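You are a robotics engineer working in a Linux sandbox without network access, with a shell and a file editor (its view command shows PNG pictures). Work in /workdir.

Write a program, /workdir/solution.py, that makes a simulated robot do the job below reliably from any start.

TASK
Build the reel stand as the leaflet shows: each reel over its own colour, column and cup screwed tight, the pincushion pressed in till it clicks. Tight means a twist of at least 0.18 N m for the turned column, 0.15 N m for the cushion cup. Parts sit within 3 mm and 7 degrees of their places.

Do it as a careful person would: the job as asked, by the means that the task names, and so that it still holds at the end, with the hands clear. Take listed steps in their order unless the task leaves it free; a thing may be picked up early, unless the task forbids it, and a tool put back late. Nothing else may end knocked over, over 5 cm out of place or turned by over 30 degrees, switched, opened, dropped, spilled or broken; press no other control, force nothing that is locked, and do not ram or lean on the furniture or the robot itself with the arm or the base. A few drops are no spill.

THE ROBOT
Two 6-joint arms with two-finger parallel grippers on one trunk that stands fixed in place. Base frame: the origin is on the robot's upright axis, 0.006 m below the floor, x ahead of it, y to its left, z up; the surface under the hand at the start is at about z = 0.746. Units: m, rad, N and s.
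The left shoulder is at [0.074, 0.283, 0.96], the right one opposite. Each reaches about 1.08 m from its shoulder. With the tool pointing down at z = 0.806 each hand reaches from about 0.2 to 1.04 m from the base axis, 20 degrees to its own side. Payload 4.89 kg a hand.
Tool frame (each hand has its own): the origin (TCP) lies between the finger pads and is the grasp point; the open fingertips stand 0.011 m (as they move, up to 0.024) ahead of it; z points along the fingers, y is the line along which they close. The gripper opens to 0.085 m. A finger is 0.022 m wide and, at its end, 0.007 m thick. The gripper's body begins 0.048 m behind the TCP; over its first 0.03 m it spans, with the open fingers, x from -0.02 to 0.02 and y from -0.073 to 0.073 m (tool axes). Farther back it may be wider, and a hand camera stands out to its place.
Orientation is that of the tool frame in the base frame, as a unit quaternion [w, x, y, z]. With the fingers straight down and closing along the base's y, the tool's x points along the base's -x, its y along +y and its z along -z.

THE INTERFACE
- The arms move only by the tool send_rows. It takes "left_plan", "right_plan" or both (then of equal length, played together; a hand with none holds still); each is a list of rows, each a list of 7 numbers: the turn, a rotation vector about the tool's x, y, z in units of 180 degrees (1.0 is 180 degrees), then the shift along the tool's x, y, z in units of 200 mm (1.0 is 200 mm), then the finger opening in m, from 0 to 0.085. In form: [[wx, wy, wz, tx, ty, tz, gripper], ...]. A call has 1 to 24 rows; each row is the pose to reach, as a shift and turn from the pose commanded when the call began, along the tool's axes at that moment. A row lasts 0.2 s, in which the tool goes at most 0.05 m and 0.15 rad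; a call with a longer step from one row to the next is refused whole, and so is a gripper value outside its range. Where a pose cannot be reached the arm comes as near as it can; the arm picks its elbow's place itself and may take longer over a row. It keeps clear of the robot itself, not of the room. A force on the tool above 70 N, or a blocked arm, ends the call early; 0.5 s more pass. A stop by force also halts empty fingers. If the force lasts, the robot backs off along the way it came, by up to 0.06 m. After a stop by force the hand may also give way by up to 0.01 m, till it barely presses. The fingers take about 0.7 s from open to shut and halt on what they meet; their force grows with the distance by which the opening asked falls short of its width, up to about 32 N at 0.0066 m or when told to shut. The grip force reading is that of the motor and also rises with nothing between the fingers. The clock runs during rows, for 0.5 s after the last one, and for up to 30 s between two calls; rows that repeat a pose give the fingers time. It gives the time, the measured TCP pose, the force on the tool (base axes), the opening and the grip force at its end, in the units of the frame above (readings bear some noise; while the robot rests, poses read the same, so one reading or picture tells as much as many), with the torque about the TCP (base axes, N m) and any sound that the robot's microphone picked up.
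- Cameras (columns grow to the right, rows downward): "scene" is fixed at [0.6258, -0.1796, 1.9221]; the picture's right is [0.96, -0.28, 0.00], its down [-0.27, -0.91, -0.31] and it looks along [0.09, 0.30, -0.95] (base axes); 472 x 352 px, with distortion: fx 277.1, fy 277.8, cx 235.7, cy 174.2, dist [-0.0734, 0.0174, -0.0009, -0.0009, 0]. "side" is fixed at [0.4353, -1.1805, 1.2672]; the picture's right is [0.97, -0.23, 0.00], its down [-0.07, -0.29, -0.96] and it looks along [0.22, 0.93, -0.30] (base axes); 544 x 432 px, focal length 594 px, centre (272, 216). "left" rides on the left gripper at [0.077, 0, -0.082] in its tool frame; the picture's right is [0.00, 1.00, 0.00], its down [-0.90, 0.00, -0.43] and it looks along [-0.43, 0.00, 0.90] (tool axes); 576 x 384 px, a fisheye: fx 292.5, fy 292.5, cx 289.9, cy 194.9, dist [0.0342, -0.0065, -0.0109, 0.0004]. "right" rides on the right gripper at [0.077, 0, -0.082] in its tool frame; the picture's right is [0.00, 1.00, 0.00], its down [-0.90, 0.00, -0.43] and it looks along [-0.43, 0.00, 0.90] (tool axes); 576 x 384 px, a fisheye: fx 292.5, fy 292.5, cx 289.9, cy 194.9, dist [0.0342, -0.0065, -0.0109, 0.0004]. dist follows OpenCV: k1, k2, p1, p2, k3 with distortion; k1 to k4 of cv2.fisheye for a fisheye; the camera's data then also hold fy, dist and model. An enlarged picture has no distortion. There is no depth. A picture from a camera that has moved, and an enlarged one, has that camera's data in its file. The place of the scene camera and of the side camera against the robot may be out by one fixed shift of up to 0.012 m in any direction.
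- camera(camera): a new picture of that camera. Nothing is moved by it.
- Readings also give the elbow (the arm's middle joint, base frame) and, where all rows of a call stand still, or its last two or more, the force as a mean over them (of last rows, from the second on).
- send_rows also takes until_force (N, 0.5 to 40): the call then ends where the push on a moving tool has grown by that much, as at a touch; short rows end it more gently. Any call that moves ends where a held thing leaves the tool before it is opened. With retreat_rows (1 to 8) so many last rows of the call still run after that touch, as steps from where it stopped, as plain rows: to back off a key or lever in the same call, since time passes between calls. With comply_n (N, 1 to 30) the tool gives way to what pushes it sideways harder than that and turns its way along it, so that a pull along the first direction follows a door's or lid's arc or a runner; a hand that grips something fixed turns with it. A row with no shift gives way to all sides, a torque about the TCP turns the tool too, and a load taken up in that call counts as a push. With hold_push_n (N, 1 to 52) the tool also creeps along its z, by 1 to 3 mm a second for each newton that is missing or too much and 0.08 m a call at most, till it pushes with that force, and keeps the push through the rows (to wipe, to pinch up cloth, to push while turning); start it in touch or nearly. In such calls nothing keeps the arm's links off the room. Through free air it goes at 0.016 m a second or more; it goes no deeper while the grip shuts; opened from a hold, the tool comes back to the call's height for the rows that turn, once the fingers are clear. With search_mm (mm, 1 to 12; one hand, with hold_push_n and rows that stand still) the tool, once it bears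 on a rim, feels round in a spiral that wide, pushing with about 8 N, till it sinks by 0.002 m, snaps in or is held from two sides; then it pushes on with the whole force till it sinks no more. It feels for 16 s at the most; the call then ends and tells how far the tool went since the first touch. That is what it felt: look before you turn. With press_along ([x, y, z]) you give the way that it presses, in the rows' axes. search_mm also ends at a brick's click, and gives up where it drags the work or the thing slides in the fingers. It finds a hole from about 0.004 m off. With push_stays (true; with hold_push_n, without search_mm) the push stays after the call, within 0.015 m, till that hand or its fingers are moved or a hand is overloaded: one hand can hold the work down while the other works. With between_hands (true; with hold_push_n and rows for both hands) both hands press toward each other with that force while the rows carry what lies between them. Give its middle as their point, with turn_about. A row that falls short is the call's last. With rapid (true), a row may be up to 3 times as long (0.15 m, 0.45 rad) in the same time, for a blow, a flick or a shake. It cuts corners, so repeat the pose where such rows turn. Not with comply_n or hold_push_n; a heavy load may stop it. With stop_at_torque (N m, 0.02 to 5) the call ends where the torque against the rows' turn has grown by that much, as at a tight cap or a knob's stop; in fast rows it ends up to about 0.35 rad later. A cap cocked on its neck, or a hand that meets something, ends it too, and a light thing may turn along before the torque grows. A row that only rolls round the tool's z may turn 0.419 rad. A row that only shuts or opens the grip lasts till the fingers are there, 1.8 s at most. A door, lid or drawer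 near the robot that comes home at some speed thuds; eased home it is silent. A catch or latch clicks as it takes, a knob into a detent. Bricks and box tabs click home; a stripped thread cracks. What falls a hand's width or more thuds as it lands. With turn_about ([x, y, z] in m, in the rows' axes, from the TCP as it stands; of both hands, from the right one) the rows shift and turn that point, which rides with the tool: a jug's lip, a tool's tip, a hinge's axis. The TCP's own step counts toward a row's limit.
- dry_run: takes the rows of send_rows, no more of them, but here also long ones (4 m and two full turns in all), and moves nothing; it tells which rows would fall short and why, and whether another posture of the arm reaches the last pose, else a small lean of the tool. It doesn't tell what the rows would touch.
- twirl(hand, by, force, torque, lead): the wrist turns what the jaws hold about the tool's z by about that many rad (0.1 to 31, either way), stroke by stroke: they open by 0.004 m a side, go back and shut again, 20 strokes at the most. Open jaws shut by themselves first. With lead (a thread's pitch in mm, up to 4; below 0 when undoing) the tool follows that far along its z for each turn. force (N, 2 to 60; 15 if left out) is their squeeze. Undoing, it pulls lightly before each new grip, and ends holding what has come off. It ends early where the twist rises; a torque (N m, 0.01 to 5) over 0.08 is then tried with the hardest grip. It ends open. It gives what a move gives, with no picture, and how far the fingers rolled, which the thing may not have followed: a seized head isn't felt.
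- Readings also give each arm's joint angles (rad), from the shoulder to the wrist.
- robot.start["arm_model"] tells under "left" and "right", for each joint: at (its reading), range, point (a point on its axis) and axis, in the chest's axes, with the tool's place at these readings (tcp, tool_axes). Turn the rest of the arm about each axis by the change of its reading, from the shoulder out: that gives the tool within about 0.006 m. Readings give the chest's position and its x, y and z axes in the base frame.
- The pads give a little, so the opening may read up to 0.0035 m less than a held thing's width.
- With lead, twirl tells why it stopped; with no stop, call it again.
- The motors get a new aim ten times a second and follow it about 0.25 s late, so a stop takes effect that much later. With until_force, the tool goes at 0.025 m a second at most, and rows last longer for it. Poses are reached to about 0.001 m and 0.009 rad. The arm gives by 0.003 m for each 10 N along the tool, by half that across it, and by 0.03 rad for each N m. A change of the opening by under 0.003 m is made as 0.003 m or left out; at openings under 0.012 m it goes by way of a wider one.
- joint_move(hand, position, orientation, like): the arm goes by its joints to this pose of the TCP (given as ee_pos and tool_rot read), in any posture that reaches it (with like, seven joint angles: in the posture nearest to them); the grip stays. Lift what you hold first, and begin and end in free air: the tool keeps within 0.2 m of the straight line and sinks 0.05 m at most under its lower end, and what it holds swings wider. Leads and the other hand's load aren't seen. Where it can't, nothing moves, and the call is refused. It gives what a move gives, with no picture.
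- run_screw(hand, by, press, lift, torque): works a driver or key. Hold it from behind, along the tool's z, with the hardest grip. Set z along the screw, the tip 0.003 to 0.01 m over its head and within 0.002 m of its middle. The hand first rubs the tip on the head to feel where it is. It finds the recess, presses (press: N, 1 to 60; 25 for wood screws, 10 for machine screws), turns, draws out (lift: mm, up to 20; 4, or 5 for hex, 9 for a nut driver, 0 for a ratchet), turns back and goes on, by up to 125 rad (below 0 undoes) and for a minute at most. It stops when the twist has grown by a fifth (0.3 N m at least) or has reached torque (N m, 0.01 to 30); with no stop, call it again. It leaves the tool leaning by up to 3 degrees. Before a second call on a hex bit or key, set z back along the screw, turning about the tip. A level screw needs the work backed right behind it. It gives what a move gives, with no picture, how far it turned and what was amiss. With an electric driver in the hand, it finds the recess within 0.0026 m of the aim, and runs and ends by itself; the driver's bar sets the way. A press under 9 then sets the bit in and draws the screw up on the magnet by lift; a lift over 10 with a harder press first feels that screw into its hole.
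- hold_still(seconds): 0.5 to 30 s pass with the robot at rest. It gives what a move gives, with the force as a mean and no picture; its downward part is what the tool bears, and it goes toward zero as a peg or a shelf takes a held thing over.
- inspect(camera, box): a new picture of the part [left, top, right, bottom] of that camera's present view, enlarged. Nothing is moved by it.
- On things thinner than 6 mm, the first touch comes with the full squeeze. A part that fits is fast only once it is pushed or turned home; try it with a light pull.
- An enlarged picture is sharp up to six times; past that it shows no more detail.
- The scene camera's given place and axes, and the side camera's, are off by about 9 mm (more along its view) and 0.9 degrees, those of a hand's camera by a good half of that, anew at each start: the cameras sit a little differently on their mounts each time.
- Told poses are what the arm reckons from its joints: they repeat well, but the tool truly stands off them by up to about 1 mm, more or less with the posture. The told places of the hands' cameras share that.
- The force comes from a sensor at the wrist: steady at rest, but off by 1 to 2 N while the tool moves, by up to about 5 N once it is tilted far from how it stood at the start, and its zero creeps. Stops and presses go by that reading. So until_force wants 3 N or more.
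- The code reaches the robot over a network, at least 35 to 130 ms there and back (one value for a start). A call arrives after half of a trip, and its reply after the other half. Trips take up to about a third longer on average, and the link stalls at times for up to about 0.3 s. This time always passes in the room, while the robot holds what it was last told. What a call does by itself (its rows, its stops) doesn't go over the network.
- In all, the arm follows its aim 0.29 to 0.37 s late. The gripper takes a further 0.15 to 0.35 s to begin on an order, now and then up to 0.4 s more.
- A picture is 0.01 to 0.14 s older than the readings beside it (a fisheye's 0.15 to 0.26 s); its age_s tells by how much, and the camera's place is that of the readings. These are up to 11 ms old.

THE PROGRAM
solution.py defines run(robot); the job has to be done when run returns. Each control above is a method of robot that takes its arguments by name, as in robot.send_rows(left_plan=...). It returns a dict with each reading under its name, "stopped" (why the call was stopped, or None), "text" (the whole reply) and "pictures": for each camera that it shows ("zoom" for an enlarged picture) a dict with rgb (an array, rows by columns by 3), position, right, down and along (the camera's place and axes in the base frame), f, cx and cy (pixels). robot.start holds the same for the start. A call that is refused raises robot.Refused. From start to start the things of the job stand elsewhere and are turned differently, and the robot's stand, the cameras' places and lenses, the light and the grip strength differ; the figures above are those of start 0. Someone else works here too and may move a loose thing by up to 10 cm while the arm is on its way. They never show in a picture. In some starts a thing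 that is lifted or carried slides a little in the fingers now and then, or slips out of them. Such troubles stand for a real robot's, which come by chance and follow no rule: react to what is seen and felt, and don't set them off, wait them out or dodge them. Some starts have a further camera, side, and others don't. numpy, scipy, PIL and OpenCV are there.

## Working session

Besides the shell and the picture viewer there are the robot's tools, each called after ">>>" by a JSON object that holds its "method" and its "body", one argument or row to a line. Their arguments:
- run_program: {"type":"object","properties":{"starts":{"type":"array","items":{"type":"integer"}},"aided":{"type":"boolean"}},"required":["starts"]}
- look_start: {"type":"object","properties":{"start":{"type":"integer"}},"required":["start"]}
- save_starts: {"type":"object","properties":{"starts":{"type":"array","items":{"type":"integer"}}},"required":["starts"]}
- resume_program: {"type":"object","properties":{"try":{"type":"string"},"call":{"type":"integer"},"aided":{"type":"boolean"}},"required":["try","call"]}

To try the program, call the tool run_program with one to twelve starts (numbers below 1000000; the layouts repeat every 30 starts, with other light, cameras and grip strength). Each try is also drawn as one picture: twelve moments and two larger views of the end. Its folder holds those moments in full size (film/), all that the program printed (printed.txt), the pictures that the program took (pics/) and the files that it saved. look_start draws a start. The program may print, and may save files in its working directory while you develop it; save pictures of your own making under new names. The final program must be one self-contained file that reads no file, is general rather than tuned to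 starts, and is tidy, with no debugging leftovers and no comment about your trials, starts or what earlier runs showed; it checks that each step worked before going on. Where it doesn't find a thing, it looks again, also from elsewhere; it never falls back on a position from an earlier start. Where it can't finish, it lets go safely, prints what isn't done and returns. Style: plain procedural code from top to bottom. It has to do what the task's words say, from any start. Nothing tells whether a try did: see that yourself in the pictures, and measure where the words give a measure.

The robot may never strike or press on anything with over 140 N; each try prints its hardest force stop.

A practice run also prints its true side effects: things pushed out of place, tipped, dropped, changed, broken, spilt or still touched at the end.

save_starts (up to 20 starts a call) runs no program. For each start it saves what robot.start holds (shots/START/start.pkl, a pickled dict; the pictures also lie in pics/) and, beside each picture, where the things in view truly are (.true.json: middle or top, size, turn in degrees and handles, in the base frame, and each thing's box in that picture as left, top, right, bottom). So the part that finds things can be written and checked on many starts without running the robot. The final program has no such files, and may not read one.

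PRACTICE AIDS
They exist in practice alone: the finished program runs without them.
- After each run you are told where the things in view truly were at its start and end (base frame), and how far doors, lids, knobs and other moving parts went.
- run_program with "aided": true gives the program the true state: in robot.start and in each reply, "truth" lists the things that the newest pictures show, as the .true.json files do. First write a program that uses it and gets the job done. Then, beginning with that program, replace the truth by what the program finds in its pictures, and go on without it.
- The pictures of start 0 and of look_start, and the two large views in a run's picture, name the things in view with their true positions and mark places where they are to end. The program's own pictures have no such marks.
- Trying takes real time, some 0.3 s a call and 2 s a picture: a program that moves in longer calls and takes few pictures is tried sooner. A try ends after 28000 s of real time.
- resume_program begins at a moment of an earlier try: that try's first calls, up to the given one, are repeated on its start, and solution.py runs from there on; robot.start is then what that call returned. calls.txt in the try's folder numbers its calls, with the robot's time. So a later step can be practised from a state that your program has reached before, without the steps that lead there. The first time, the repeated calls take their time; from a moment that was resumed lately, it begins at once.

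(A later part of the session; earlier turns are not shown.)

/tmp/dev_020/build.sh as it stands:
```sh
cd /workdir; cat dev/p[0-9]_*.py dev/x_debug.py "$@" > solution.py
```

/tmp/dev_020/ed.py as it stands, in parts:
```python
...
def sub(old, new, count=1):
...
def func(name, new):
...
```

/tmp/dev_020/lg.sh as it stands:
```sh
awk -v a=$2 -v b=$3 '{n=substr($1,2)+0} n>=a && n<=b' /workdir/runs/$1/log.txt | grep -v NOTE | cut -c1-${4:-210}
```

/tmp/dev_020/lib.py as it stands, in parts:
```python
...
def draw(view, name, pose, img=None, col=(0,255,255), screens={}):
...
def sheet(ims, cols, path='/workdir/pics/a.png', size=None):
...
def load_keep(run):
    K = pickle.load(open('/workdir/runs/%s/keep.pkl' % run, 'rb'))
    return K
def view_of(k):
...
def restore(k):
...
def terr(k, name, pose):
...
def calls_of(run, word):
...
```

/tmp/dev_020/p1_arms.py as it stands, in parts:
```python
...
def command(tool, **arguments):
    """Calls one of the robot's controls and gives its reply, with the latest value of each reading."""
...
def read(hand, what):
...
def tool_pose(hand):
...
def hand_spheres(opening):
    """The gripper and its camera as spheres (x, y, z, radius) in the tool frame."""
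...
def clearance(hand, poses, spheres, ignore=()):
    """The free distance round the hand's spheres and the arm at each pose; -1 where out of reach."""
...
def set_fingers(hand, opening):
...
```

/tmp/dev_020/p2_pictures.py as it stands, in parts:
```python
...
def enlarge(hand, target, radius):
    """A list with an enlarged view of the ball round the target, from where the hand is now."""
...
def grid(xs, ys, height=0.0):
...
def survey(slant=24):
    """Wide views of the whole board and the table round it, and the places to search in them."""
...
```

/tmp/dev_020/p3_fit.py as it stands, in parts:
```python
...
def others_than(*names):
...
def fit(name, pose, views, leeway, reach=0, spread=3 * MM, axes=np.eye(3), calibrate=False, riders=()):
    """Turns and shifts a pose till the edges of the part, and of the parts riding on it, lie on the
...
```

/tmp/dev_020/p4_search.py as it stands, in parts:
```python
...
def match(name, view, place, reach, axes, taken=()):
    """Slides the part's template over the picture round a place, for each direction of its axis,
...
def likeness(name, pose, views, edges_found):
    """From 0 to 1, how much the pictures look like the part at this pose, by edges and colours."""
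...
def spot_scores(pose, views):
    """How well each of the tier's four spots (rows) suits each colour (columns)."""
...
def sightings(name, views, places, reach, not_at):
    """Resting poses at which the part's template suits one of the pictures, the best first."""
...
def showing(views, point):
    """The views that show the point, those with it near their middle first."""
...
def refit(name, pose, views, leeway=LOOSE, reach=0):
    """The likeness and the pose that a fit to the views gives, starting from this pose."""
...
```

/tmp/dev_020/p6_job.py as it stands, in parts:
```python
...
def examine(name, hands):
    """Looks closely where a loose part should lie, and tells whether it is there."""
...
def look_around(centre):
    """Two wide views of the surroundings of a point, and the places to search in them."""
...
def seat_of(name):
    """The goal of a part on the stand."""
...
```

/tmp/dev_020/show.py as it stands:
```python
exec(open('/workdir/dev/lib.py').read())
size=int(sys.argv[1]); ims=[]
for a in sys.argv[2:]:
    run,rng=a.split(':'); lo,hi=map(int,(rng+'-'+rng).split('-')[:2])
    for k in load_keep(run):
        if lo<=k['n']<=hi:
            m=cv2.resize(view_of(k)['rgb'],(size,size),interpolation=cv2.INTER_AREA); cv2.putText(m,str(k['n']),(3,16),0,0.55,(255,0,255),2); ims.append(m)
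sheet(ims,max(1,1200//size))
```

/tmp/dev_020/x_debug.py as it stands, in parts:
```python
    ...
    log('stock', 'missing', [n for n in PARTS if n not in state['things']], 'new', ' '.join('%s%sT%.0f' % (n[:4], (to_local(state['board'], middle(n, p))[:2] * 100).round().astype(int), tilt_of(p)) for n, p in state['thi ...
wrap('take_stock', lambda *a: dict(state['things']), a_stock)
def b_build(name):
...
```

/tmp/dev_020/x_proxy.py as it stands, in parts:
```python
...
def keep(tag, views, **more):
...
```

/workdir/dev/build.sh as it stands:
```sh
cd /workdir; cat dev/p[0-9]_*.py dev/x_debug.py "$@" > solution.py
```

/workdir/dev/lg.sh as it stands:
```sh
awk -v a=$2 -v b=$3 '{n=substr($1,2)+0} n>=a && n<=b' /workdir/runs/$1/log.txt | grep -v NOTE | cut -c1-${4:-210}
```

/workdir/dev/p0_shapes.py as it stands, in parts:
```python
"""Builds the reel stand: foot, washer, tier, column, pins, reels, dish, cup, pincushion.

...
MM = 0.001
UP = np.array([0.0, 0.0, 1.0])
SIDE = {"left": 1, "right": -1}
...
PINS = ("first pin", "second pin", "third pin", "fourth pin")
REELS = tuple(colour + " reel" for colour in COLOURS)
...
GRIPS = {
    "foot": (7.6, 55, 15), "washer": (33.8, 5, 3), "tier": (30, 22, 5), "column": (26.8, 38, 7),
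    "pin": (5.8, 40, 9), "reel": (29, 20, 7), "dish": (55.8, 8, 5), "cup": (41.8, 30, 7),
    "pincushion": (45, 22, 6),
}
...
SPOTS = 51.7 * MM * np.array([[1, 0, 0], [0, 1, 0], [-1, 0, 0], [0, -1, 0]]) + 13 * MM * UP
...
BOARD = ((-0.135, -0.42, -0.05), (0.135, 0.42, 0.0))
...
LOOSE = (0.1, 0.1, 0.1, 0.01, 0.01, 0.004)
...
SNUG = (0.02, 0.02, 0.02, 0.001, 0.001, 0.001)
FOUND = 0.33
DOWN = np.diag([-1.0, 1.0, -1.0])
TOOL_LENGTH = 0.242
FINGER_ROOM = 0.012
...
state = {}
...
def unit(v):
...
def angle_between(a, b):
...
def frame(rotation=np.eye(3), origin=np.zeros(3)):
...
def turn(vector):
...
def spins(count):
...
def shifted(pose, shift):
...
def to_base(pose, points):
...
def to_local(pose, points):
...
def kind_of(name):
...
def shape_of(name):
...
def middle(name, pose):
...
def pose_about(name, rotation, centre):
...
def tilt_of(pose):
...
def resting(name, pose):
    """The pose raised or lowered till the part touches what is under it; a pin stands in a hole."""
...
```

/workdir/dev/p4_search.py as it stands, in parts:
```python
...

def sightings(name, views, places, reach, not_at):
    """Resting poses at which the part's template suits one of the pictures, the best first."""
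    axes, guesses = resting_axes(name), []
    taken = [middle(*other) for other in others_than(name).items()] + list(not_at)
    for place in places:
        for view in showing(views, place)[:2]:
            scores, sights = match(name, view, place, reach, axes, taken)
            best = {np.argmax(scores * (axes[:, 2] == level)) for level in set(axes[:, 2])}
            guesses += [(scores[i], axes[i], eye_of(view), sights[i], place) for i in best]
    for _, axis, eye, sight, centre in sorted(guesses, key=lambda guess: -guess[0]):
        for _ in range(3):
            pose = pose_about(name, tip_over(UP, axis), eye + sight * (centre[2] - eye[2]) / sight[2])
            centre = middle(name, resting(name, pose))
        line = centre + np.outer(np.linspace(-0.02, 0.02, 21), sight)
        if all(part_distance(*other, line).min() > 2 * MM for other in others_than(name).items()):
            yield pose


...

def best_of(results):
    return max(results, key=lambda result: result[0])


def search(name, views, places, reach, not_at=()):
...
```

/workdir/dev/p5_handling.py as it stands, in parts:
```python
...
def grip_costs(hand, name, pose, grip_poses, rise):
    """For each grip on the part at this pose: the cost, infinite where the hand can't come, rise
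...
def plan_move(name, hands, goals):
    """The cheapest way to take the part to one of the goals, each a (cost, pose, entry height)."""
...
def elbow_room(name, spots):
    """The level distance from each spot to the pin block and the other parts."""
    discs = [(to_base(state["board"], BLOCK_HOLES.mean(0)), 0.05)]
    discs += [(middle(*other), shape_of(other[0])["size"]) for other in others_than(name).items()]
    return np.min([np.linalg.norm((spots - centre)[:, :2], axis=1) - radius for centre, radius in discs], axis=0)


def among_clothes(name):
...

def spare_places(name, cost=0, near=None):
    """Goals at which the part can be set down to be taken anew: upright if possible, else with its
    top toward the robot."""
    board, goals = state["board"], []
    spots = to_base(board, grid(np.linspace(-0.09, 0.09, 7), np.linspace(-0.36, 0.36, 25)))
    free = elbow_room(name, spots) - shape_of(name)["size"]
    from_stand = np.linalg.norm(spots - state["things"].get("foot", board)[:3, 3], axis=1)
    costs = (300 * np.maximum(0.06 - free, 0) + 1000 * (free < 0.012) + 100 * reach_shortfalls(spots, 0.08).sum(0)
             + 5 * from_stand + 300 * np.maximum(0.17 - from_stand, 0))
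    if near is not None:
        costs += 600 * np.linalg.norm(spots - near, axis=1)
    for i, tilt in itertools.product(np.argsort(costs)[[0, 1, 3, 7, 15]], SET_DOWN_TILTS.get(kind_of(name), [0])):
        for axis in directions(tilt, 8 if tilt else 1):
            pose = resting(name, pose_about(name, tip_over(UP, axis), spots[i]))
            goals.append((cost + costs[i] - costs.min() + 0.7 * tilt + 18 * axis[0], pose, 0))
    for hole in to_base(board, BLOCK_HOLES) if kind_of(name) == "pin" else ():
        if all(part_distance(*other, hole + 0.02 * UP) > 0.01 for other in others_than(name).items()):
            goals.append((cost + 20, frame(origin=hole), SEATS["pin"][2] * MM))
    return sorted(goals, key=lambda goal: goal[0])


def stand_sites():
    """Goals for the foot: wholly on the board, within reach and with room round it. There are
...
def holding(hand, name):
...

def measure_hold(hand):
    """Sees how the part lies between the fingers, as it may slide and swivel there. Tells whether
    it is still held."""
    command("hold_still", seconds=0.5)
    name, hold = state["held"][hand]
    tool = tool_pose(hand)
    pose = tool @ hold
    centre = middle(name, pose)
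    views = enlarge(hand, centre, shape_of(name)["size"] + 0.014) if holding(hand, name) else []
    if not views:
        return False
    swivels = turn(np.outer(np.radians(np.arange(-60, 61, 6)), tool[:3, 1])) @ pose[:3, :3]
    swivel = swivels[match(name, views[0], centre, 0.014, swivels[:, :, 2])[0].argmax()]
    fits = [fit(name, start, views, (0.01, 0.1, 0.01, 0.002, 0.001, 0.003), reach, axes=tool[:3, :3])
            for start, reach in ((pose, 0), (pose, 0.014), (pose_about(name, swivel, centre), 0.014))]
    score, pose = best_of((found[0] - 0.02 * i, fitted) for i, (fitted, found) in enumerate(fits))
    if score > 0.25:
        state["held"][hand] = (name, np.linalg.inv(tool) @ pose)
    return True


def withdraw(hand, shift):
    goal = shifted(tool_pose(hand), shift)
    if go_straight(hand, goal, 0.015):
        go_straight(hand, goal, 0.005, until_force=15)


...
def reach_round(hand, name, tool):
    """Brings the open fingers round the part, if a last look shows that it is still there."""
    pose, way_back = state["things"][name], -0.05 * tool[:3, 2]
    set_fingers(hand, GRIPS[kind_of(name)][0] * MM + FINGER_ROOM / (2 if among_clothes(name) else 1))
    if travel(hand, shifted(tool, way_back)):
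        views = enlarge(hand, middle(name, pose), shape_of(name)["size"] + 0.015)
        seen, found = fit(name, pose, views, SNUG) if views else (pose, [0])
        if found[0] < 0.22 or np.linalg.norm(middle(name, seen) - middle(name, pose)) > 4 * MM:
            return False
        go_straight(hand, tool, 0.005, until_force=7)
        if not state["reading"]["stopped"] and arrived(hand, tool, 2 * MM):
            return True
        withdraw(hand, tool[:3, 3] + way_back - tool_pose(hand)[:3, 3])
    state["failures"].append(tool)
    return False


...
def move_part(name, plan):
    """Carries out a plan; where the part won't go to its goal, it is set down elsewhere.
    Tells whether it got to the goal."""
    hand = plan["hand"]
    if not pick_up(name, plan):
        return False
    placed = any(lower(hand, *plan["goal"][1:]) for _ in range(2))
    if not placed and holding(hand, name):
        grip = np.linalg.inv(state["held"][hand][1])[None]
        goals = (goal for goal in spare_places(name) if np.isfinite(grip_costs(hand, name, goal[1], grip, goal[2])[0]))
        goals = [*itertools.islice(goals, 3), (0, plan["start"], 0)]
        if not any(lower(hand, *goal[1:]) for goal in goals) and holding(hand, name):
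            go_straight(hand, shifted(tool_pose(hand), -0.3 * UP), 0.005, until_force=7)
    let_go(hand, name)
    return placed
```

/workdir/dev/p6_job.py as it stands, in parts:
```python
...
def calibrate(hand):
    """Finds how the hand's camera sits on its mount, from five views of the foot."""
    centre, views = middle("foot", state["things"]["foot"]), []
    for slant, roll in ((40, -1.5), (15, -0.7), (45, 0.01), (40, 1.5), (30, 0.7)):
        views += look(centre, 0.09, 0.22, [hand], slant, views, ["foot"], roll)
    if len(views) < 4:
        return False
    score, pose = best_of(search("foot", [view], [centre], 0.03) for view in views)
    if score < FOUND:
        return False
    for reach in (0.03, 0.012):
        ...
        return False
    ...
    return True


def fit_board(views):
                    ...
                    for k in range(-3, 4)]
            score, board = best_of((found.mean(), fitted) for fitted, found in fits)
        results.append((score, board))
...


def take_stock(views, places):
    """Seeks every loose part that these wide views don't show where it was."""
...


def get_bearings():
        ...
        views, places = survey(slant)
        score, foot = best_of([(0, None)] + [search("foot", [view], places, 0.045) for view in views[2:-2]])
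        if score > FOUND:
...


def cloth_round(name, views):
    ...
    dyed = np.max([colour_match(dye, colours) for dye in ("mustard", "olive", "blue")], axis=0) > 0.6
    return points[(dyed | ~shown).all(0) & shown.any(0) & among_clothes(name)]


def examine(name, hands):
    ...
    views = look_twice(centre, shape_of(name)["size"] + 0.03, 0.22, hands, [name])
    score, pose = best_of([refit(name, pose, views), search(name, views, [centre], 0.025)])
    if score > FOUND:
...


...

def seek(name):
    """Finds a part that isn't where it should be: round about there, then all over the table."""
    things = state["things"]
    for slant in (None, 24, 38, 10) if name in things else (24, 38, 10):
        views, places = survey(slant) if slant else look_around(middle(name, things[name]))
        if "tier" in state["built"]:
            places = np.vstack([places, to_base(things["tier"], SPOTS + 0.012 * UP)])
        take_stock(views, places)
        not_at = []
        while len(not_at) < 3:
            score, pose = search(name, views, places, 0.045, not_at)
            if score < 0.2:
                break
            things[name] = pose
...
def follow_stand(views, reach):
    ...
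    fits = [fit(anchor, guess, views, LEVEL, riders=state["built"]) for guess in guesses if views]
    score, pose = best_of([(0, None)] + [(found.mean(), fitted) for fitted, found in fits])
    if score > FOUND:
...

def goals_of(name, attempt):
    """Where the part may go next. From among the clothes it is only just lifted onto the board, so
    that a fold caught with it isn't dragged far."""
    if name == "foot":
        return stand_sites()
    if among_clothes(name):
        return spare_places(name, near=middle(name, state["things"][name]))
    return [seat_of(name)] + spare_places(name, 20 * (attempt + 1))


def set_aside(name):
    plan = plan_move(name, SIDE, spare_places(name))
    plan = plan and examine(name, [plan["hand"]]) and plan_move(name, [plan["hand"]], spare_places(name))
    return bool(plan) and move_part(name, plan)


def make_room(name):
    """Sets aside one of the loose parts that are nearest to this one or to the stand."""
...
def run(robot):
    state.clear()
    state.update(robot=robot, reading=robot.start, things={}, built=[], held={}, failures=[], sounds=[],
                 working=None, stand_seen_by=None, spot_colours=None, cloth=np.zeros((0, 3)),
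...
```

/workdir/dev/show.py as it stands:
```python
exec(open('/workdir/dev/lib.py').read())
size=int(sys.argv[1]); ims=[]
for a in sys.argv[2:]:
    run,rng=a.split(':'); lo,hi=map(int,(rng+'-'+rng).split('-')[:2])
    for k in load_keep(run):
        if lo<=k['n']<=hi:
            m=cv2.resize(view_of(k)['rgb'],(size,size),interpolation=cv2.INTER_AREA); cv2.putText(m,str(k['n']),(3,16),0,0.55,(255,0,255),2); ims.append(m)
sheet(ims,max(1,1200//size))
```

```bash
cd /workdir; python3 - <<'E'
exec(open('/workdir/dev/ed.py').read())
func('let_go','''
def open_round(hand, name, tool):
    """Opens the fingers just clear of the part, as far as the room at this tool pose allows."""
    width = GRIPS[kind_of(name)][0] * MM
    way = shifted(tool, -np.outer((0, 0.008, 0.025, 0.05), tool[:3, 2]))
    tight = among_clothes(name) or clearance(hand, way, hand_spheres(width + FINGER_ROOM), [name]).min() < MM
    set_fingers(hand, width + FINGER_ROOM / (2 if tight else 1))


def let_go(hand, name):
    if hand in state["held"]:
        state["things"][name] = tool_pose(hand) @ state["held"].pop(hand)[1]
    open_round(hand, name, tool_pose(hand))
    withdraw(hand, -0.05 * tool_pose(hand)[:3, 2])
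''')
sub('''    set_fingers(hand, GRIPS[kind_of(name)][0] * MM + FINGER_ROOM / (2 if among_clothes(name) else 1))
''','''    open_round(hand, name, tool)
''')
E
cat > /tmp/c1.py <<'E'
exec(open('/workdir/dev/lib.py').read())
import os
ORDER=("foot", "tier", "column", "dish", "cup", "pincushion", "washer") + REELS
runs=sorted(os.path.basename(d) for d in glob.glob('/workdir/runs/0[12][0789]_*') if os.path.exists(d+'/keep.pkl') and d.split('/')[-1][:3] in ('018','019','020'))
for run in runs[int(sys.argv[1])::2]:
    K = load_keep(run); n0=calls_of(run,'stock')[0]
    st=[k for k in K if k['n']>n0][0]; restore(st); found=dict(state['things'])
    views=[view_of(k) for k in K[:10]]
    T={}
    for k in K:
        if k['n']<=n0:
            for kind,l in k['truth'].items():
                for t in l:
                    if 'centre' in t: T.setdefault(kind,{})[tuple(np.round(t['centre'],2))]=t
    places = to_base(state["board"], grid(np.linspace(-0.2, 0.2, 6), np.linspace(-0.55, 0.55, 15), 0.015))
    out={}
    for j,name in enumerate(ORDER[1:],1):
        good=lambda n,p: min(np.linalg.norm(middle(n,p)-t['centre']) for t in T[kind_of(n)].values())<0.012
        state['things']={n:found[n] for n in ORDER[:j]+PINS if n in found and (n in PINS or good(n,found[n]))}
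        rows=[]
        for i,pose in enumerate(sightings(name,views,places,0.045,())):
            if i>=(6 if name=='tier' else 30): break
            if name == "tier":
                seeing = showing(views, middle(name, pose))[:3]
                pose = max(pose @ frame(spins(120)[:30]), key=lambda turned: spot_scores(turned, seeing).max(0).sum())
            for slide in (0,0.02):
                seeing = showing(views, middle(name, pose))[:3]
                if not seeing: continue
                p,f=fit(name,pose,seeing,LOOSE,slide); s=likeness(name,p,seeing,f)
                rows.append(dict(i=i,slide=slide,pose=p,found=f,score=s,seeing=[[id(w) for w in views].index(id(v)) for v in seeing],good=good(name,p),sunk=resting(name,p)[2,3]-p[2,3]))
        out[name]=rows
    pickle.dump(dict(out=out,T=T,found=found),open('/tmp/cand_%s.pkl'%run,'wb')); print(run,flush=True)
E
(python3 /tmp/c1.py 0 > /tmp/c1a.txt 2>&1 & python3 /tmp/c1.py 1 > /tmp/c1b.txt 2>&1; wait); cat /tmp/c1a.txt /tmp/c1b.txt | tr '\n' ' '
```

```text
Still running in the background as job /tmp/bash_jobs.1000/130450a8c1da (pid 6396).
```

```bash
cd /workdir; cat /tmp/c1a.txt /tmp/c1b.txt | tr '\n' ' '; cat > /tmp/c2.py <<'E'
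exec(open('/workdir/dev/lib.py').read())
R=[]
for f in sorted(glob.glob('/tmp/cand_*.pkl')):
    D=pickle.load(open(f,'rb')); run=f[10:-4]
    for name,rows in D['out'].items():
        sc=lambda r:r['score']/(1+(max(r['sunk'],0)/.015)**4)
        g=[r for r in rows if r['good']]; c=[middle(name,r['pose']) for r in g]
        b=[r for r in rows if all(np.linalg.norm(middle(name,r['pose'])-x)>.04 for x in c)]
        bg=max(g,key=sc) if g else None; bb=max(b,key=sc) if b else None
        R.append((sc(bg) if bg else 0, sc(bb) if bb else 0, run[-3:], name, min([r['i'] for r in g],default=-1), bg and bg['i'], bb and (round(bb['sunk']*1e3), round(float(tilt_of(bb['pose']))),len(bb['seeing']), bb['found'].round(2))))
print()
for r in sorted(R,key=lambda r:r[0]-r[1])[:22]: print('%.2f %.2f'%r[:2],*r[2:])
print(np.percentile([r[0] for r in R],[1,5,10,25,50]), np.percentile([r[1] for r in R],[50,75,90,95,99]))
E
python3 /tmp/c2.py
```

```text
018_start120 019_start121 Traceback (most recent call last):   File "/tmp/c1.py", line 6, in <module>     K = load_keep(run); n0=calls_of(run,'stock')[0]                            ~~~~~~~~~~~~~~~~~~~~~^^^ IndexError: list index out of range 018_start8 019_start122 019_start126 019_start135 019_start139 019_start147 020_start123 020_start125 020_start129 020_start131 020_start136 020_start143 
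0.33 0.37 143 yellow reel 0 6 (0, 88, 1, array([0.39]))
0.46 0.48 131 yellow reel 0 0 (3, 98, 2, array([0.43, 0.67]))
0.49 0.48 147 cup 0 0 (2, 82, 1, array([0.48]))
0.49 0.43 129 yellow reel 0 0 (2, 83, 1, array([0.47]))
0.40 0.30 147 yellow reel 0 3 (-5, 94, 2, array([0.43, 0.48]))
0.38 0.27 126 yellow reel 0 0 (2, 84, 1, array([0.27]))
0.37 0.25 121 yellow reel 0 2 (-4, 95, 2, array([0.24, 0.35]))
0.51 0.39 123 washer 1 5 (-2, 30, 2, array([0.38, 0.41]))
0.48 0.36 123 yellow reel 0 0 (1, 83, 1, array([0.4]))
0.42 0.29 120 washer 2 3 (0, 30, 2, array([0.21, 0.38]))
0.32 0.19 136 yellow reel 0 3 (0, 94, 2, array([0.21, 0.27]))
0.37 0.22 139 yellow reel 0 0 (-9, 89, 2, array([0.22, 0.27]))
0.35 0.20 120 yellow reel 0 2 (-6, 88, 2, array([0.24, 0.22]))
0.37 0.22 135 yellow reel 0 0 (1, 84, 1, array([0.23]))
0.48 0.33 139 washer 2 10 (3, 35, 2, array([0.28, 0.4 ]))
0.47 0.31 129 washer 0 21 (-1, 31, 2, array([0.39, 0.25]))
0.45 0.29 rt8 washer 0 1 (-2, 33, 2, array([0.2 , 0.39]))
0.52 0.35 147 washer 0 20 (0, 34, 2, array([0.38, 0.35]))
0.42 0.24 rt8 yellow reel 0 23 (-6, 18, 2, array([0.24, 0.27]))
0.47 0.29 125 washer 0 11 (4, 33, 2, array([0.33, 0.27]))
0.53 0.31 122 washer 0 2 (-2, 43, 2, array([0.26, 0.37]))
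0.43 0.20 135 cup 0 8 (4, 167, 3, array([0.41, 0.41, 0.27]))
[0.34 0.39 0.45 0.5  0.56] [0.14 0.23 0.32 0.35 0.46]
```

```bash
cd /workdir; bash dev/lg.sh 020_start149 120 186 190; echo;  bash dev/lg.sh 020_start124 198 224 190;  python3 dev/show.py 240 020_start149:123-142
```

```text
[123 277] examine column right 0.58 at [822. 198. 757.] err [-0.2  0.4 -0.4] tilt 100.0/100
[123 277] move column right pitch 60 lean 40 pad [-8. -2.] to [757.2 196.  749. ] T0 entry 0
[127 288]       send_ 7 p [822.6 193.  778. ] F [0.5 0.5 1. ] o 0.0323  
[127 288]   reach True ['0.49'] [ 0.  -0.2  0.1]
[131 294]   hold True 0.27 0.31 0.26 o 0.0267 moved [-0.7 -0.6  1.8] 1.0 at [821. 199. 775.] err [ 0.   0.9 -1.4] tilt 100.8/100
[131 294]   lower False [57.8 41.7 33.1]
[133 295]   hold True 0.37 0.37 0.37 o 0.0267 moved [-0.2 -0.1  0.2] 0.8 at [821. 199. 774.] err [-0.1  0.8 -1.7] tilt 100.3/100
[133 295]   lower False [58.  41.8 32.4]
[135 297]   hold True 0.50 0.50 0.50 o 0.0267 moved [ 0.1  0.3 -0.2] 1.2 at [821. 199. 775.] err [ 0.2  0.9 -1.5] tilt 100.6/100
[138 304]   hold True 0.59 0.59 0.59 o 0.0267 moved [ 0.1  0.2 -0.1] 0.5 at [501. -79. 804.] err [ 0.6  0.8 -0.2] tilt 0.7/1
[140 307]       send_ 7 p [481.5 -92.6 789.4] F [2.3 3.8 1.1] o 0.0267 STOP touch
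[140 307]   lower True [ 0.5  0.6 -0.6]
[146 318] stock missing [] new 
[150 326] stand right 72: 00 69 tier off [ 0.  -0.2 -1. ] at [560.  91. 794.] err [ 0.   0.3 -0.3] tilt 0.2/0 moved [-0.2  0.1  0. ]
[154 333] examine column right 0.59 at [501. -79. 788.] err [-0.3  0.1 -0.8] tilt 0.1/0
[154 333] move column right pitch 0 lean 0 pad [-0. -7.] to [560.1  91.3 807.7] T0 entry 0.012
[157 342]       send_ 7 p [500.6 -78.3 801.3] F [0.4 0.  0. ] o 0.0384  
[157 342]   reach True ['0.70'] [-0.1  0.6 -0.6]
[161 348]   hold True 0.65 0.65 0.65 o 0.0267 moved [0.  0.9 0.3] 0.9 at [500. -78. 808.] err [ 0.1 -0.3 -0.8] tilt 0.8/1
[164 352]   hold True 0.63 0.63 0.63 o 0.0267 moved [ 0.2 -0.2  0. ] 0.2 at [560.  91. 875.] err [ 0.3  0.2 -1.6] tilt 0.3/0
[166 356]       send_ 7 p [560.3  90.9 863.7] F [-0.2  0.   0.9] o 0.0267 STOP touch
[166 356]   lower True [-0.2 -0.3  2.6]
[172 365] stand right 67: 00 69 51 column off [0.1 0.5 2.3] at [560.  92. 850.] err [ 0.1  0.5 -0.7] tilt 0.1/0 moved [-0.3 -0.7  0.4]
[175 373]       send_ 7 p [559.7  91.1 863.4] F [-0.1 -0.4  0.1] o 0.0384  
[175 373]   reach True ['0.64'] [-0.3  0.1 -0.4]
[176 443]       twirl 31 1.1 0.07 p [559.6  91.  860.5] F [-0.8  0.3 -0.5] o 0.0396  fingers rolled: 18.326 | strokes: 7
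[177 465]       twirl 12 1.1 0.07 p [560.   91.4 860.5] F [-0.4 -0.3  0.1] o 0.0396 STOP fingers rolled: 0.314 | strokes: 2 | stopped: the twist at the wrist rose to the torque asked for
[178 478]       twirl 0.5 1.1 0.25 p [560.1  91.3 860.6] F [-0.7 -0.3 -0.6] o 0.0405 STOP fingers rolled: 0.14 | strokes: 2 | stopped: the twist at the wrist rose to the torque asked for
[184 487] stand right 63: 00 68 50 column off [0.  0.3 0.1] at [560.  91. 848.] err [ 0.1  0.3 -0.3] tilt 0.1/0 moved [ 0.3  0.3 -0.4]
[184 487] BUILD real 1174 first pin

[199 497] examine fourth pin left 0.65 at [934.  78. 776.] err [0.6 0.6 0.6] tilt 0.2/0
[199 497] move fourth pin left pitch 20 lean 20 pad [ 0. -9.] to [746.1 234.3 780.1] T0 entry 0.01
[202 506]       send_ 7 p [929.   78.2 801.6] F [-0.6  0.3  0.7] o 0.0181  
[202 506]   reach True ['0.62'] [ 0.2 -0.2 -0.2]
[206 512]   hold True 0.25 0.38 0.23 o 0.0057 moved [ 4.3 -0.6  5.5] 7.8 at [931.  78. 789.] err [-1.6  0.7  6.7] tilt 7.6/0
[209 516]   hold True 0.46 0.47 0.33 o 0.0057 moved [0.1 0.  0.6] 1.1 at [746. 235. 833.] err [-1.5 -1.9  5.5] tilt 1.1/8
[211 519]       send_ 7 p [741.2 228.  854.9] F [ 0.1 -1.8  1.2] o 0.0057 STOP touch
[212 521]   lower False [ 0.8 -0.4 24.2]
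[214 522]   hold True 0.46 0.46 0.58 o 0.0057 moved [1.5 0.4 3.5] 10.1 at [747. 234. 828.] err [-1.1 -1.7  1.4] tilt 10.1/9
[217 525]   hold True 0.64 0.64 0.64 o 0.0057 moved [-0.4  0.1  0.9] 0.4 at [746. 235. 831.] err [-0.8 -0.8  0.8] tilt 0.3/1
[219 529]       send_ 7 p [744.8 231.5 845.7] F [ 0.  -1.3  1.1] o 0.0057 STOP touch
[219 529]   lower True [-0.3 -0.2  0.7]
```

View /workdir/pics/a.png

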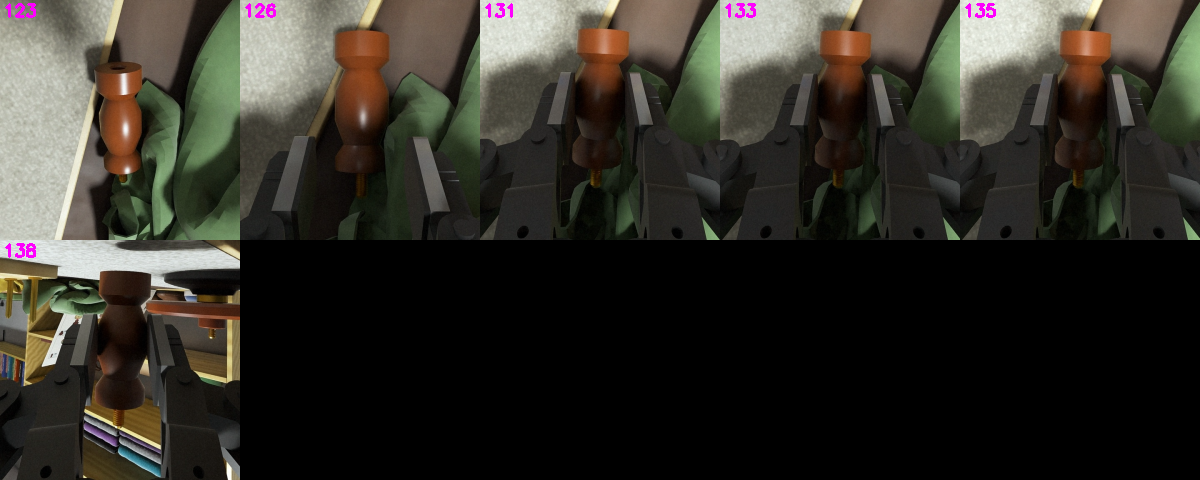

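```bash
cd /workdir; python3 - <<'E'
exec(open('/workdir/dev/ed.py').read())
sub('def sightings(name, views, places, reach, not_at):','def sightings(name, views, places, reach):')
sub('others_than(name).items()] + list(not_at)','others_than(name).items()]')
func('best_of','''
def best_of(results):
    return max(results, key=lambda result: result[0], default=(0.0, None))
''')
func('search','''
def search(name, views, places, reach):
    """What looks like the loose part near these places: pairs of likeness and pose, the best first."""
    found, distinct = [], []
    for count, pose in enumerate(sightings(name, views, places, reach)):
        if count >= (12 if best_of(found)[0] > 0.42 else 40):
            break
        if name == "tier":
            seeing = showing(views, middle(name, pose))[:3]
            pose = max(pose @ frame(spins(120)[:30]), key=lambda turned: spot_scores(turned, seeing).max(0).sum())
        for slide in (0, 0.02):
            score, fitted = refit(name, pose, views, reach=slide)
            sunk = max(resting(name, fitted)[2, 3] - fitted[2, 3], 0)
            found.append((score / (1 + (sunk / (0.05 if name == "foot" else 0.015)) ** 4), fitted))
    for score, pose in sorted(found, key=lambda result: -result[0]):
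        if all(np.linalg.norm((middle(name, pose) - middle(name, other))[:2]) > 0.025 for _, other in distinct):
            distinct.append((score, pose))
    return distinct
''')
sub('best_of(search("foot", [view], [centre], 0.03) for view in views)','best_of(best_of(search("foot", [view], [centre], 0.03)) for view in views)')
sub('best_of([(0, None)] + [search("foot", [view], places, 0.045) for view in views[2:-2]])','best_of(best_of(search("foot", [view], places, 0.045)) for view in views[2:-2])')
sub('best_of([refit(name, pose, views), search(name, views, [centre], 0.025)])','best_of([refit(name, pose, views), *search(name, views, [centre], 0.025)])')
sub('best_of([(0, None)] + [(found.mean(), fitted) for fitted, found in fits])','best_of((found.mean(), fitted) for fitted, found in fits)')
func('take_stock','''
def locate(name, views, places, sure):
    """Finds a loose part in wide views. What isn't as like it as this is examined closely."""
    things = state["things"]
    before = {name: things[name]} if name in things else {}
    for score, pose in search(name, views, places, 0.045)[:3]:
        things[name] = pose
        if score > sure or score > 0.2 and examine(name, SIDE):
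            return True
        del things[name]
    things.update(before)
    return False


def take_stock(views, places):
    """Seeks every loose part that these wide views don't show where it was."""
    things = state["things"]
    for name in ("foot", "tier", "column", "dish", "cup", "pincushion", "washer") + REELS + PINS:
        if name in state["built"] or name in things and not showing(views, middle(name, things[name])):
            continue
        if name not in things or refit(name, things[name], views, SNUG)[0] < 0.25:
            locate(name, views, places, SURE)
''')
func('seek','''
def seek(name):
    """Finds a part that isn't where it should be: round about there, then all over the table."""
    things = state["things"]
    for slant in (None, 24, 38, 10) if name in things else (24, 38, 10):
        views, places = survey(slant) if slant else look_around(middle(name, things.pop(name)))
        if "tier" in state["built"]:
            places = np.vstack([places, to_base(things["tier"], SPOTS + 0.012 * UP)])
        take_stock(views, places, name)
        if name in things:
            return True
    return False
''')
sub('def take_stock(views, places):','def take_stock(views, places, wanted=None):')
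sub('locate(name, views, places, SURE)','locate(name, views, places, 1 if name == wanted else SURE)')
sub('FOUND = 0.33\n','FOUND = 0.33\nSURE = 0.5\n')
E
cat > /tmp/h1.py <<'E'
exec(open('/workdir/dev/lib.py').read())
ims=[]
for run,n in (('020_start124',206),('020_start124',209),('020_start136',301),('020_start149',131)):
    K=load_keep(run); k=[k for k in K if k['n']==n][0]; restore(k); v=view_of(k); views=[v]; hand=v['hand']; name,hold=state['held'][hand]; tool=v['tool']
    pose=tool@hold; centre=middle(name,pose)
    swivels = turn(np.outer(np.radians(np.arange(-60, 61, 6)), tool[:3, 1])) @ pose[:3, :3]
    sc=match(name, views[0], centre, 0.014, swivels[:, :, 2])[0]; print(run,n,sc.round(2))
    res=[]
    for i in np.argsort(-sc)[:3]:
      for lee in ((0.01, 0.1, 0.01, 0.002, 0.001, 0.003),(0.01, 0.1, 0.01, 0.002, 0.001, 0.008)):
        p=pose_about(name, swivels[i], centre); o=[]
        for reach in (0.014,0.007,0):
            p,f=fit(name,p,views,lee,reach,axes=tool[:3,:3]); o.append('%.2f %s'%(f[0],terr(k,name,p).round())); res.append((f[0],p))
        print('  ',i*6-60,*o)
    ims.append(draw(v,name,best_of(res)[1]))
sheet(ims,4,size=300)
E
python3 /tmp/h1.py
```

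```text
020_start124 206 [0.51 0.59 0.62 0.59 0.57 0.57 0.56 0.56 0.56 0.56 0.58 0.57 0.54 0.53 0.57 0.54 0.5  0.52 0.53 0.53 0.53]
   -48 0.22 [ 1.  1. 13.] 0.31 [ 1. -0. 15.] 0.33 [ 0. -0. 15.]
   -48 0.24 [ 1.  1. 14.] 0.28 [-0.  1. 17.] 0.28 [-1.  1. 17.]
   -42 0.27 [ 1. -0. 14.] 0.27 [ 1. -0. 15.] 0.28 [ 1. -0. 14.]
   -42 0.31 [-0. -0. 17.] 0.31 [-1.  0. 20.] 0.34 [-1. -0. 20.]
   -54 0.29 [ 1.  2. 15.] 0.25 [ 1.  2. 15.] 0.41 [ 1.  2. 15.]
   -54 0.26 [ 0.  2. 15.] 0.31 [ 0.  3. 15.] 0.27 [ 1.  2. 14.]
020_start124 209 [0.5  0.56 0.56 0.55 0.59 0.6  0.56 0.6  0.59 0.56 0.53 0.48 0.44 0.45 0.45 0.48 0.51 0.5  0.47 0.43 0.44]
   -30 0.32 [-2. -3.  2.] 0.43 [-2. -3.  1.] 0.43 [-2. -3.  1.]
   -30 0.41 [ 1.  1. -5.] 0.42 [ 1.  2. -6.] 0.43 [ 1.  1. -6.]
   -18 0.42 [-2. -2.  4.] 0.56 [-2. -2.  2.] 0.58 [-1. -2.  2.]
   -18 0.41 [-1. -1.  3.] 0.59 [-1. -1.  1.] 0.60 [-0. -0.  1.]
   -36 0.33 [-2. -2.  3.] 0.38 [-2. -3. -1.] 0.40 [-2. -2. -2.]
   -36 0.43 [ 1.  1. -5.] 0.43 [ 1.  1. -6.] 0.43 [ 1.  1. -6.]
020_start136 301 [0.52 0.56 0.44 0.43 0.39 0.48 0.48 0.48 0.47 0.5  0.46 0.46 0.46 0.47 0.45 0.47 0.43 0.45 0.45 0.44 0.44]
   -54 0.10 [1. 1. 0.] 0.09 [1. 1. 1.] 0.14 [ 0.  1. -0.]
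   -54 0.20 [ 1. -0.  8.] 0.26 [ 1. -1. 12.] 0.25 [ 1. -1. 12.]
   -60 0.13 [1. 1. 1.] 0.19 [1. 1. 1.] 0.15 [1. 1. 1.]
   -60 0.08 [1. 0. 9.] 0.16 [ 1. -0. 10.] 0.18 [ 1. -0. 10.]
   -6 0.25 [1. 1. 1.] 0.36 [0. 1. 0.] 0.37 [ 1.  1. -0.]
   -6 0.07 [1. 0. 7.] 0.24 [1. 1. 7.] 0.28 [1. 1. 6.]
020_start149 131 [0.41 0.35 0.36 0.42 0.4  0.44 0.43 0.44 0.45 0.48 0.48 0.54 0.51 0.47 0.41 0.48 0.45 0.44 0.4  0.45 0.41]
   6 0.26 [ 0.  1. -0.] 0.35 [-0.  1. -1.] 0.43 [ 0.  1. -1.]
   6 0.26 [ 0.  1. -0.] 0.35 [-0.  1. -1.] 0.42 [ 0.  1. -1.]
   12 0.24 [0. 1. 2.] 0.28 [-0.  1.  1.] 0.38 [0. 1. 0.]
   12 0.24 [0. 1. 2.] 0.29 [-0.  1.  1.] 0.38 [ 0.  1. -0.]
   30 0.16 [ 1. -0.  0.] 0.17 [ 0. -1.  0.] 0.18 [ 0. -0. -0.]
   30 0.19 [ 0. -1.  2.] 0.21 [ 0. -1.  1.] 0.21 [ 0. -1.  2.]
```

View /workdir/pics/a.png

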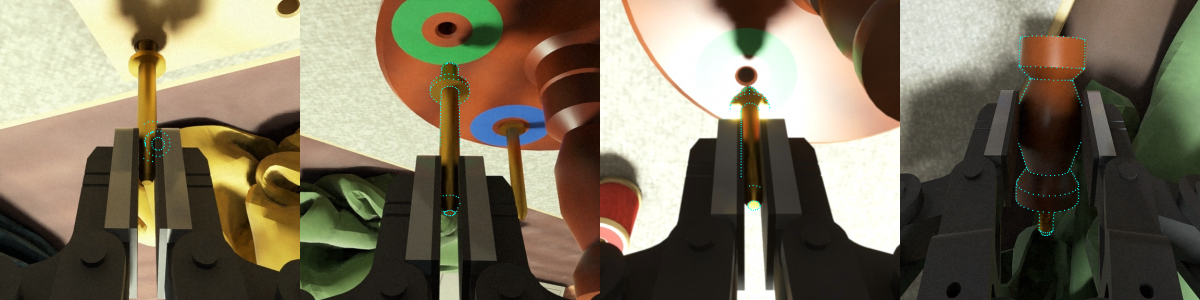

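```bash
cd /workdir; grep -h "NOTE slid\|NOTE lost" runs/01[6-9]*/log.txt runs/020*/log.txt | cut -d' ' -f4- | sort | uniq -c | tr '\n' ';'; cat > /tmp/h2.py <<'E'
exec(open('/workdir/dev/lib.py').read())
import collections,os
LEE=(0.01, 0.1, 0.01, 0.002, 0.001, 0.003)
def old(name,pose,views,tool):
    centre=middle(name,pose)
    swivels = turn(np.outer(np.radians(np.arange(-60, 61, 6)), tool[:3, 1])) @ pose[:3, :3]
    swivel = swivels[match(name, views[0], centre, 0.014, swivels[:, :, 2])[0].argmax()]
    fits = [fit(name, start, views, LEE, reach, axes=tool[:3, :3]) for start, reach in ((pose, 0), (pose, 0.014), (pose_about(name, swivel, centre), 0.014))]
    return best_of((found[0] - 0.02 * i, fitted) for i, (fitted, found) in enumerate(fits))
def new(name,pose,views,tool,angles=(0,-.25,.25),slides=(0,.006,.012),twice=True):
    hold=np.linalg.inv(tool)@pose; down=unit(-tool[2,:3]*[1,0,1]); res=[]
    for angle,(slide,reach) in itertools.product(angles,[(s,0) for s in slides]+[(0,.014)]):
        p=tool@frame(turn([0,angle,0]),slide*down)@hold
        p,f=fit(name,p,views,LEE,reach,axes=tool[:3,:3])
        if twice: p,f=fit(name,p,views,LEE,axes=tool[:3,:3])
        res.append((f[0]-3*np.linalg.norm(middle(name,p)-middle(name,pose))-.002*angle_between(p[:3,2],pose[:3,2]),p))
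    return best_of(res)
M={'old':old,'new':new,'once':lambda *a:new(*a,twice=False)}
rng=np.random.default_rng(int(sys.argv[1])); E=collections.defaultdict(list); TT=collections.Counter()
for d in sorted(glob.glob('/workdir/runs/020_*'))[int(sys.argv[1])::2]:
    run=os.path.basename(d); K=load_keep(run); ns=set(calls_of(run,'hold True'))
    for j,k in enumerate(K[:-1]):
        if k['n'] not in ns or rng.random()>.35: continue
        restore(k); v=view_of(k); hand=v['hand']; tool=v['tool']; name,hold=state['held'][hand]
        s,p0=old(name,tool@hold,[v],tool)
        if np.linalg.norm(terr(k,name,p0))>2.5: continue
        down=unit(-tool[2,:3]*[1,0,1])
        for big in (0,1):
            P=frame(turn([0,big*rng.uniform(-.3,.3),0]),big*(rng.uniform(.003,.014)*down+[rng.normal(0,.002),0,0]))
            start=tool@np.linalg.inv(P)@np.linalg.inv(tool)@p0 if big else tool@hold
            for m,f in M.items():
                t0=time.time(); s,p=f(name,start,[v],tool); TT[m]+=time.time()-t0
                E[kind_of(name),big,m].append(np.linalg.norm((p-p0)[:3,3])*1e3)
pickle.dump((dict(E),TT),open('/tmp/h2_%s.pkl'%sys.argv[1],'wb'))
E
cat > /tmp/h3.py <<'E'
import pickle,collections,numpy as np
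E=collections.defaultdict(list)
for i in '01':
    e,t=pickle.load(open('/tmp/h2_%s.pkl'%i,'rb')); print(t)
    for k,v in e.items(): E[k]+=v
for kind,big in sorted({k[:2] for k in E}):
    print(kind,big,' | '.join('%s n%d >2:%d >5:%d'%(m,len(v),(np.array(v)>2).sum(),(np.array(v)>5).sum()) for (a,b,m),v in E.items() if (a,b)==(kind,big)))
E
(python3 /tmp/h2.py 0 & python3 /tmp/h2.py 1; wait); python3 /tmp/h3.py
```

```text
      2 lost column;      4 lost first pin;      1 lost red reel;      2 lost third pin;      1 lost tier;      1 slid foot 6 4;      1 slid fourth pin 4 10;      1 slid fourth pin 7 8;      1 slid red reel 3 8;Counter({'new': 78.80212664604187, 'once': 39.993677854537964, 'old': 11.538324117660522})
Counter({'new': 81.325199842453, 'once': 41.39623713493347, 'old': 11.946992635726929})
column 0 old n9 >2:0 >5:0 | new n9 >2:0 >5:0 | once n9 >2:0 >5:0
column 1 old n9 >2:5 >5:2 | new n9 >2:0 >5:0 | once n9 >2:2 >5:0
cup 0 old n8 >2:0 >5:0 | new n8 >2:0 >5:0 | once n8 >2:0 >5:0
cup 1 old n8 >2:6 >5:6 | new n8 >2:0 >5:0 | once n8 >2:0 >5:0
dish 0 old n4 >2:0 >5:0 | new n4 >2:0 >5:0 | once n4 >2:0 >5:0
dish 1 old n4 >2:0 >5:0 | new n4 >2:0 >5:0 | once n4 >2:0 >5:0
foot 0 old n5 >2:0 >5:0 | new n5 >2:0 >5:0 | once n5 >2:0 >5:0
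foot 1 old n5 >2:0 >5:0 | new n5 >2:0 >5:0 | once n5 >2:0 >5:0
pin 0 old n26 >2:0 >5:0 | new n26 >2:4 >5:0 | once n26 >2:2 >5:0
pin 1 old n26 >2:24 >5:19 | new n26 >2:9 >5:1 | once n26 >2:14 >5:3
pincushion 0 old n9 >2:0 >5:0 | new n9 >2:0 >5:0 | once n9 >2:0 >5:0
pincushion 1 old n9 >2:5 >5:4 | new n9 >2:1 >5:0 | once n9 >2:0 >5:0
reel 0 old n31 >2:0 >5:0 | new n31 >2:0 >5:0 | once n31 >2:0 >5:0
reel 1 old n31 >2:8 >5:5 | new n31 >2:0 >5:0 | once n31 >2:1 >5:1
tier 0 old n8 >2:0 >5:0 | new n8 >2:0 >5:0 | once n8 >2:0 >5:0
tier 1 old n8 >2:3 >5:1 | new n8 >2:0 >5:0 | once n8 >2:0 >5:0
washer 0 old n7 >2:0 >5:0 | new n7 >2:0 >5:0 | once n7 >2:0 >5:0
washer 1 old n7 >2:4 >5:2 | new n7 >2:0 >5:0 | once n7 >2:1 >5:0
```

```bash
cd /workdir; python3 - <<'E'
s=open('/tmp/h2.py').read()
a=s.index('def new('); b=s.index('rng=')
s=s[:a]+'''
def new(name,pose,views,tool,angles=(0,-.2,.2,-.5,.5),slides=(0,.006,.012),bonus=.04,enough=.62,L=LEE):
    hold=np.linalg.inv(tool)@pose; down=unit(-tool[2,:3]*[1,0,1]); res=[]
    for angle,(slide,reach) in itertools.product(angles,[(s,0) for s in slides]+[(0,.014)]):
        p=tool@frame(turn([0,angle,0]),slide*down)@hold
        p,f=fit(name,p,views,L,reach,axes=tool[:3,:3])
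        p,f=fit(name,p,views,L,axes=tool[:3,:3])
        res.append((f[0]-bonus*bool(res)-3*np.linalg.norm(middle(name,p)-middle(name,pose))-.003*angle_between(p[:3,2],pose[:3,2]),p))
        if res[0][0]>enough: break
    return best_of(res)
M={'new':new,'all':lambda *a:new(*a,enough=2),'stiff':lambda *a:new(*a,L=(0.01, 0.05, 0.01, 0.001, 0.001, 0.003))}
'''+s[b:]
s=s.replace("rng.random()>.35","rng.random()>(.7 if 'pin' in str(k['state']['held'])[:30].split()[-2:][0] or \" pin'\" in str(k['state']['held']) else .25)")
open('/tmp/h2.py','w').write(s)
E
(python3 /tmp/h2.py 0 & python3 /tmp/h2.py 1; wait); python3 /tmp/h3.py
```

```text
Counter({'all': 132.782865524292, 'new': 86.48085951805115, 'stiff': 86.36223721504211})
Counter({'all': 146.8582992553711, 'stiff': 94.29253077507019, 'new': 91.14693403244019})
column 0 new n6 >2:0 >5:0 | all n6 >2:0 >5:0 | stiff n6 >2:0 >5:0
column 1 new n6 >2:0 >5:0 | all n6 >2:0 >5:0 | stiff n6 >2:1 >5:0
cup 0 new n6 >2:0 >5:0 | all n6 >2:0 >5:0 | stiff n6 >2:0 >5:0
cup 1 new n6 >2:0 >5:0 | all n6 >2:0 >5:0 | stiff n6 >2:0 >5:0
dish 0 new n6 >2:0 >5:0 | all n6 >2:0 >5:0 | stiff n6 >2:0 >5:0
dish 1 new n6 >2:0 >5:0 | all n6 >2:0 >5:0 | stiff n6 >2:1 >5:1
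foot 0 new n3 >2:0 >5:0 | all n3 >2:0 >5:0 | stiff n3 >2:0 >5:0
foot 1 new n3 >2:0 >5:0 | all n3 >2:0 >5:0 | stiff n3 >2:0 >5:0
pin 0 new n56 >2:1 >5:0 | all n56 >2:1 >5:0 | stiff n56 >2:0 >5:0
pin 1 new n56 >2:28 >5:6 | all n56 >2:28 >5:6 | stiff n56 >2:29 >5:10
pincushion 0 new n15 >2:0 >5:0 | all n15 >2:0 >5:0 | stiff n15 >2:0 >5:0
pincushion 1 new n15 >2:2 >5:0 | all n15 >2:2 >5:0 | stiff n15 >2:3 >5:0
reel 0 new n16 >2:0 >5:0 | all n16 >2:0 >5:0 | stiff n16 >2:0 >5:0
reel 1 new n16 >2:0 >5:0 | all n16 >2:0 >5:0 | stiff n16 >2:0 >5:0
tier 0 new n7 >2:0 >5:0 | all n7 >2:0 >5:0 | stiff n7 >2:0 >5:0
tier 1 new n7 >2:0 >5:0 | all n7 >2:0 >5:0 | stiff n7 >2:0 >5:0
washer 0 new n8 >2:0 >5:0 | all n8 >2:0 >5:0 | stiff n8 >2:0 >5:0
washer 1 new n8 >2:0 >5:0 | all n8 >2:0 >5:0 | stiff n8 >2:0 >5:0
```

```bash
cd /workdir; python3 - <<'E'
exec(open('/workdir/dev/ed.py').read())
func('measure_hold','''
def measure_hold(hand):
    """Sees how the part lies between the fingers, as it may slide and swivel there. Tells whether
    it is still held."""
    command("hold_still", seconds=0.5)
    name, hold = state["held"][hand]
    tool, results = tool_pose(hand), []
    before, downhill = tool @ hold, unit(-tool[2, :3] * [1, 0, 1])
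    views = enlarge(hand, middle(name, before), shape_of(name)["size"] + 0.014) if holding(hand, name) else []
    if not views:
        return False
    for swivel, (slide, reach) in itertools.product((0, -0.2, 0.2, -0.5, 0.5),
                                                    ((0, 0), (0.006, 0), (0.012, 0), (0, 0.014))):
        pose = tool @ frame(turn([0, swivel, 0]), slide * downhill) @ hold
        pose = fit(name, pose, views, IN_HAND, reach, axes=tool[:3, :3])[0]
        pose, found = fit(name, pose, views, IN_HAND, axes=tool[:3, :3])
        moved = np.linalg.norm(middle(name, pose) - middle(name, before)) / MM
        swivelled = angle_between(pose[:3, 2], before[:3, 2])
        results.append((found[0] - 0.04 * bool(results) - 0.003 * (moved + swivelled), pose))
        if results[0][0] > 0.6:
            break
    score, pose = best_of(results)
    if score > 0.22:
        state["held"][hand] = (name, np.linalg.inv(tool) @ pose)
    return True
''')
sub('FOUND = 0.33\n','IN_HAND = (0.01, 0.1, 0.01, 0.002, 0.001, 0.003)\nFOUND = 0.33\n')
func('among_clothes','''
def among_clothes(name, pose):
    return to_local(state["board"], middle(name, pose))[0] > BOARD[1][0]
''')
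sub('''def spare_places(name, cost=0, near=None):
    """Goals at which the part can be set down to be taken anew: upright if possible, else with its
    top toward the robot."""''','''def spare_places(name, start, cost=0):
    """Goals at which the part can be set down to be taken anew: upright if possible, else with its
    top toward the robot. From among the clothes the way is short, in case a fold is caught too."""''')
sub('''    if near is not None:
        costs += 600 * np.linalg.norm(spots - near, axis=1)''','''    if among_clothes(name, start):
        costs += 600 * np.linalg.norm(spots - middle(name, start), axis=1)''')
sub('''    tight = among_clothes(name) or clearance(hand, way, hand_spheres(width + FINGER_ROOM), [name]).min() < MM
    set_fingers(hand, width + FINGER_ROOM / (2 if tight else 1))''','''    tight = clearance(hand, way, hand_spheres(width + FINGER_ROOM), [name]).min() < MM
    set_fingers(hand, width + FINGER_ROOM / (2 if tight or among_clothes(name, state["things"][name]) else 1))''')
sub('''        goals = (goal for goal in spare_places(name) if np.isfinite(grip_costs(hand, name, goal[1], grip, goal[2])[0]))
''','''        goals = (goal for goal in spare_places(name, plan["start"])
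                 if np.isfinite(grip_costs(hand, name, goal[1], grip, goal[2])[0]))
''')
sub('shown.any(0) & among_clothes(name)]','shown.any(0) & among_clothes(name, state["things"][name])]')
func('goals_of','''
def goals_of(name, attempt):
    """Where the part may go next. From among the clothes it is first lifted onto the board."""
    pose = state["things"][name]
    if name == "foot":
        return stand_sites()
    if among_clothes(name, pose):
        return spare_places(name, pose)
    return [seat_of(name)] + spare_places(name, pose, 20 * (attempt + 1))
''')
func('set_aside','''
def set_aside(name):
    goals = spare_places(name, state["things"][name])
    plan = plan_move(name, SIDE, goals)
    plan = plan and examine(name, [plan["hand"]]) and plan_move(name, [plan["hand"]], goals)
    return bool(plan) and move_part(name, plan)
''')
sub('failures=[], sounds=[],','failures=[], sounds=[], seen=[],')
E
bash dev/build.sh; python3 -c "import solution"
```

```text
(no output)
```

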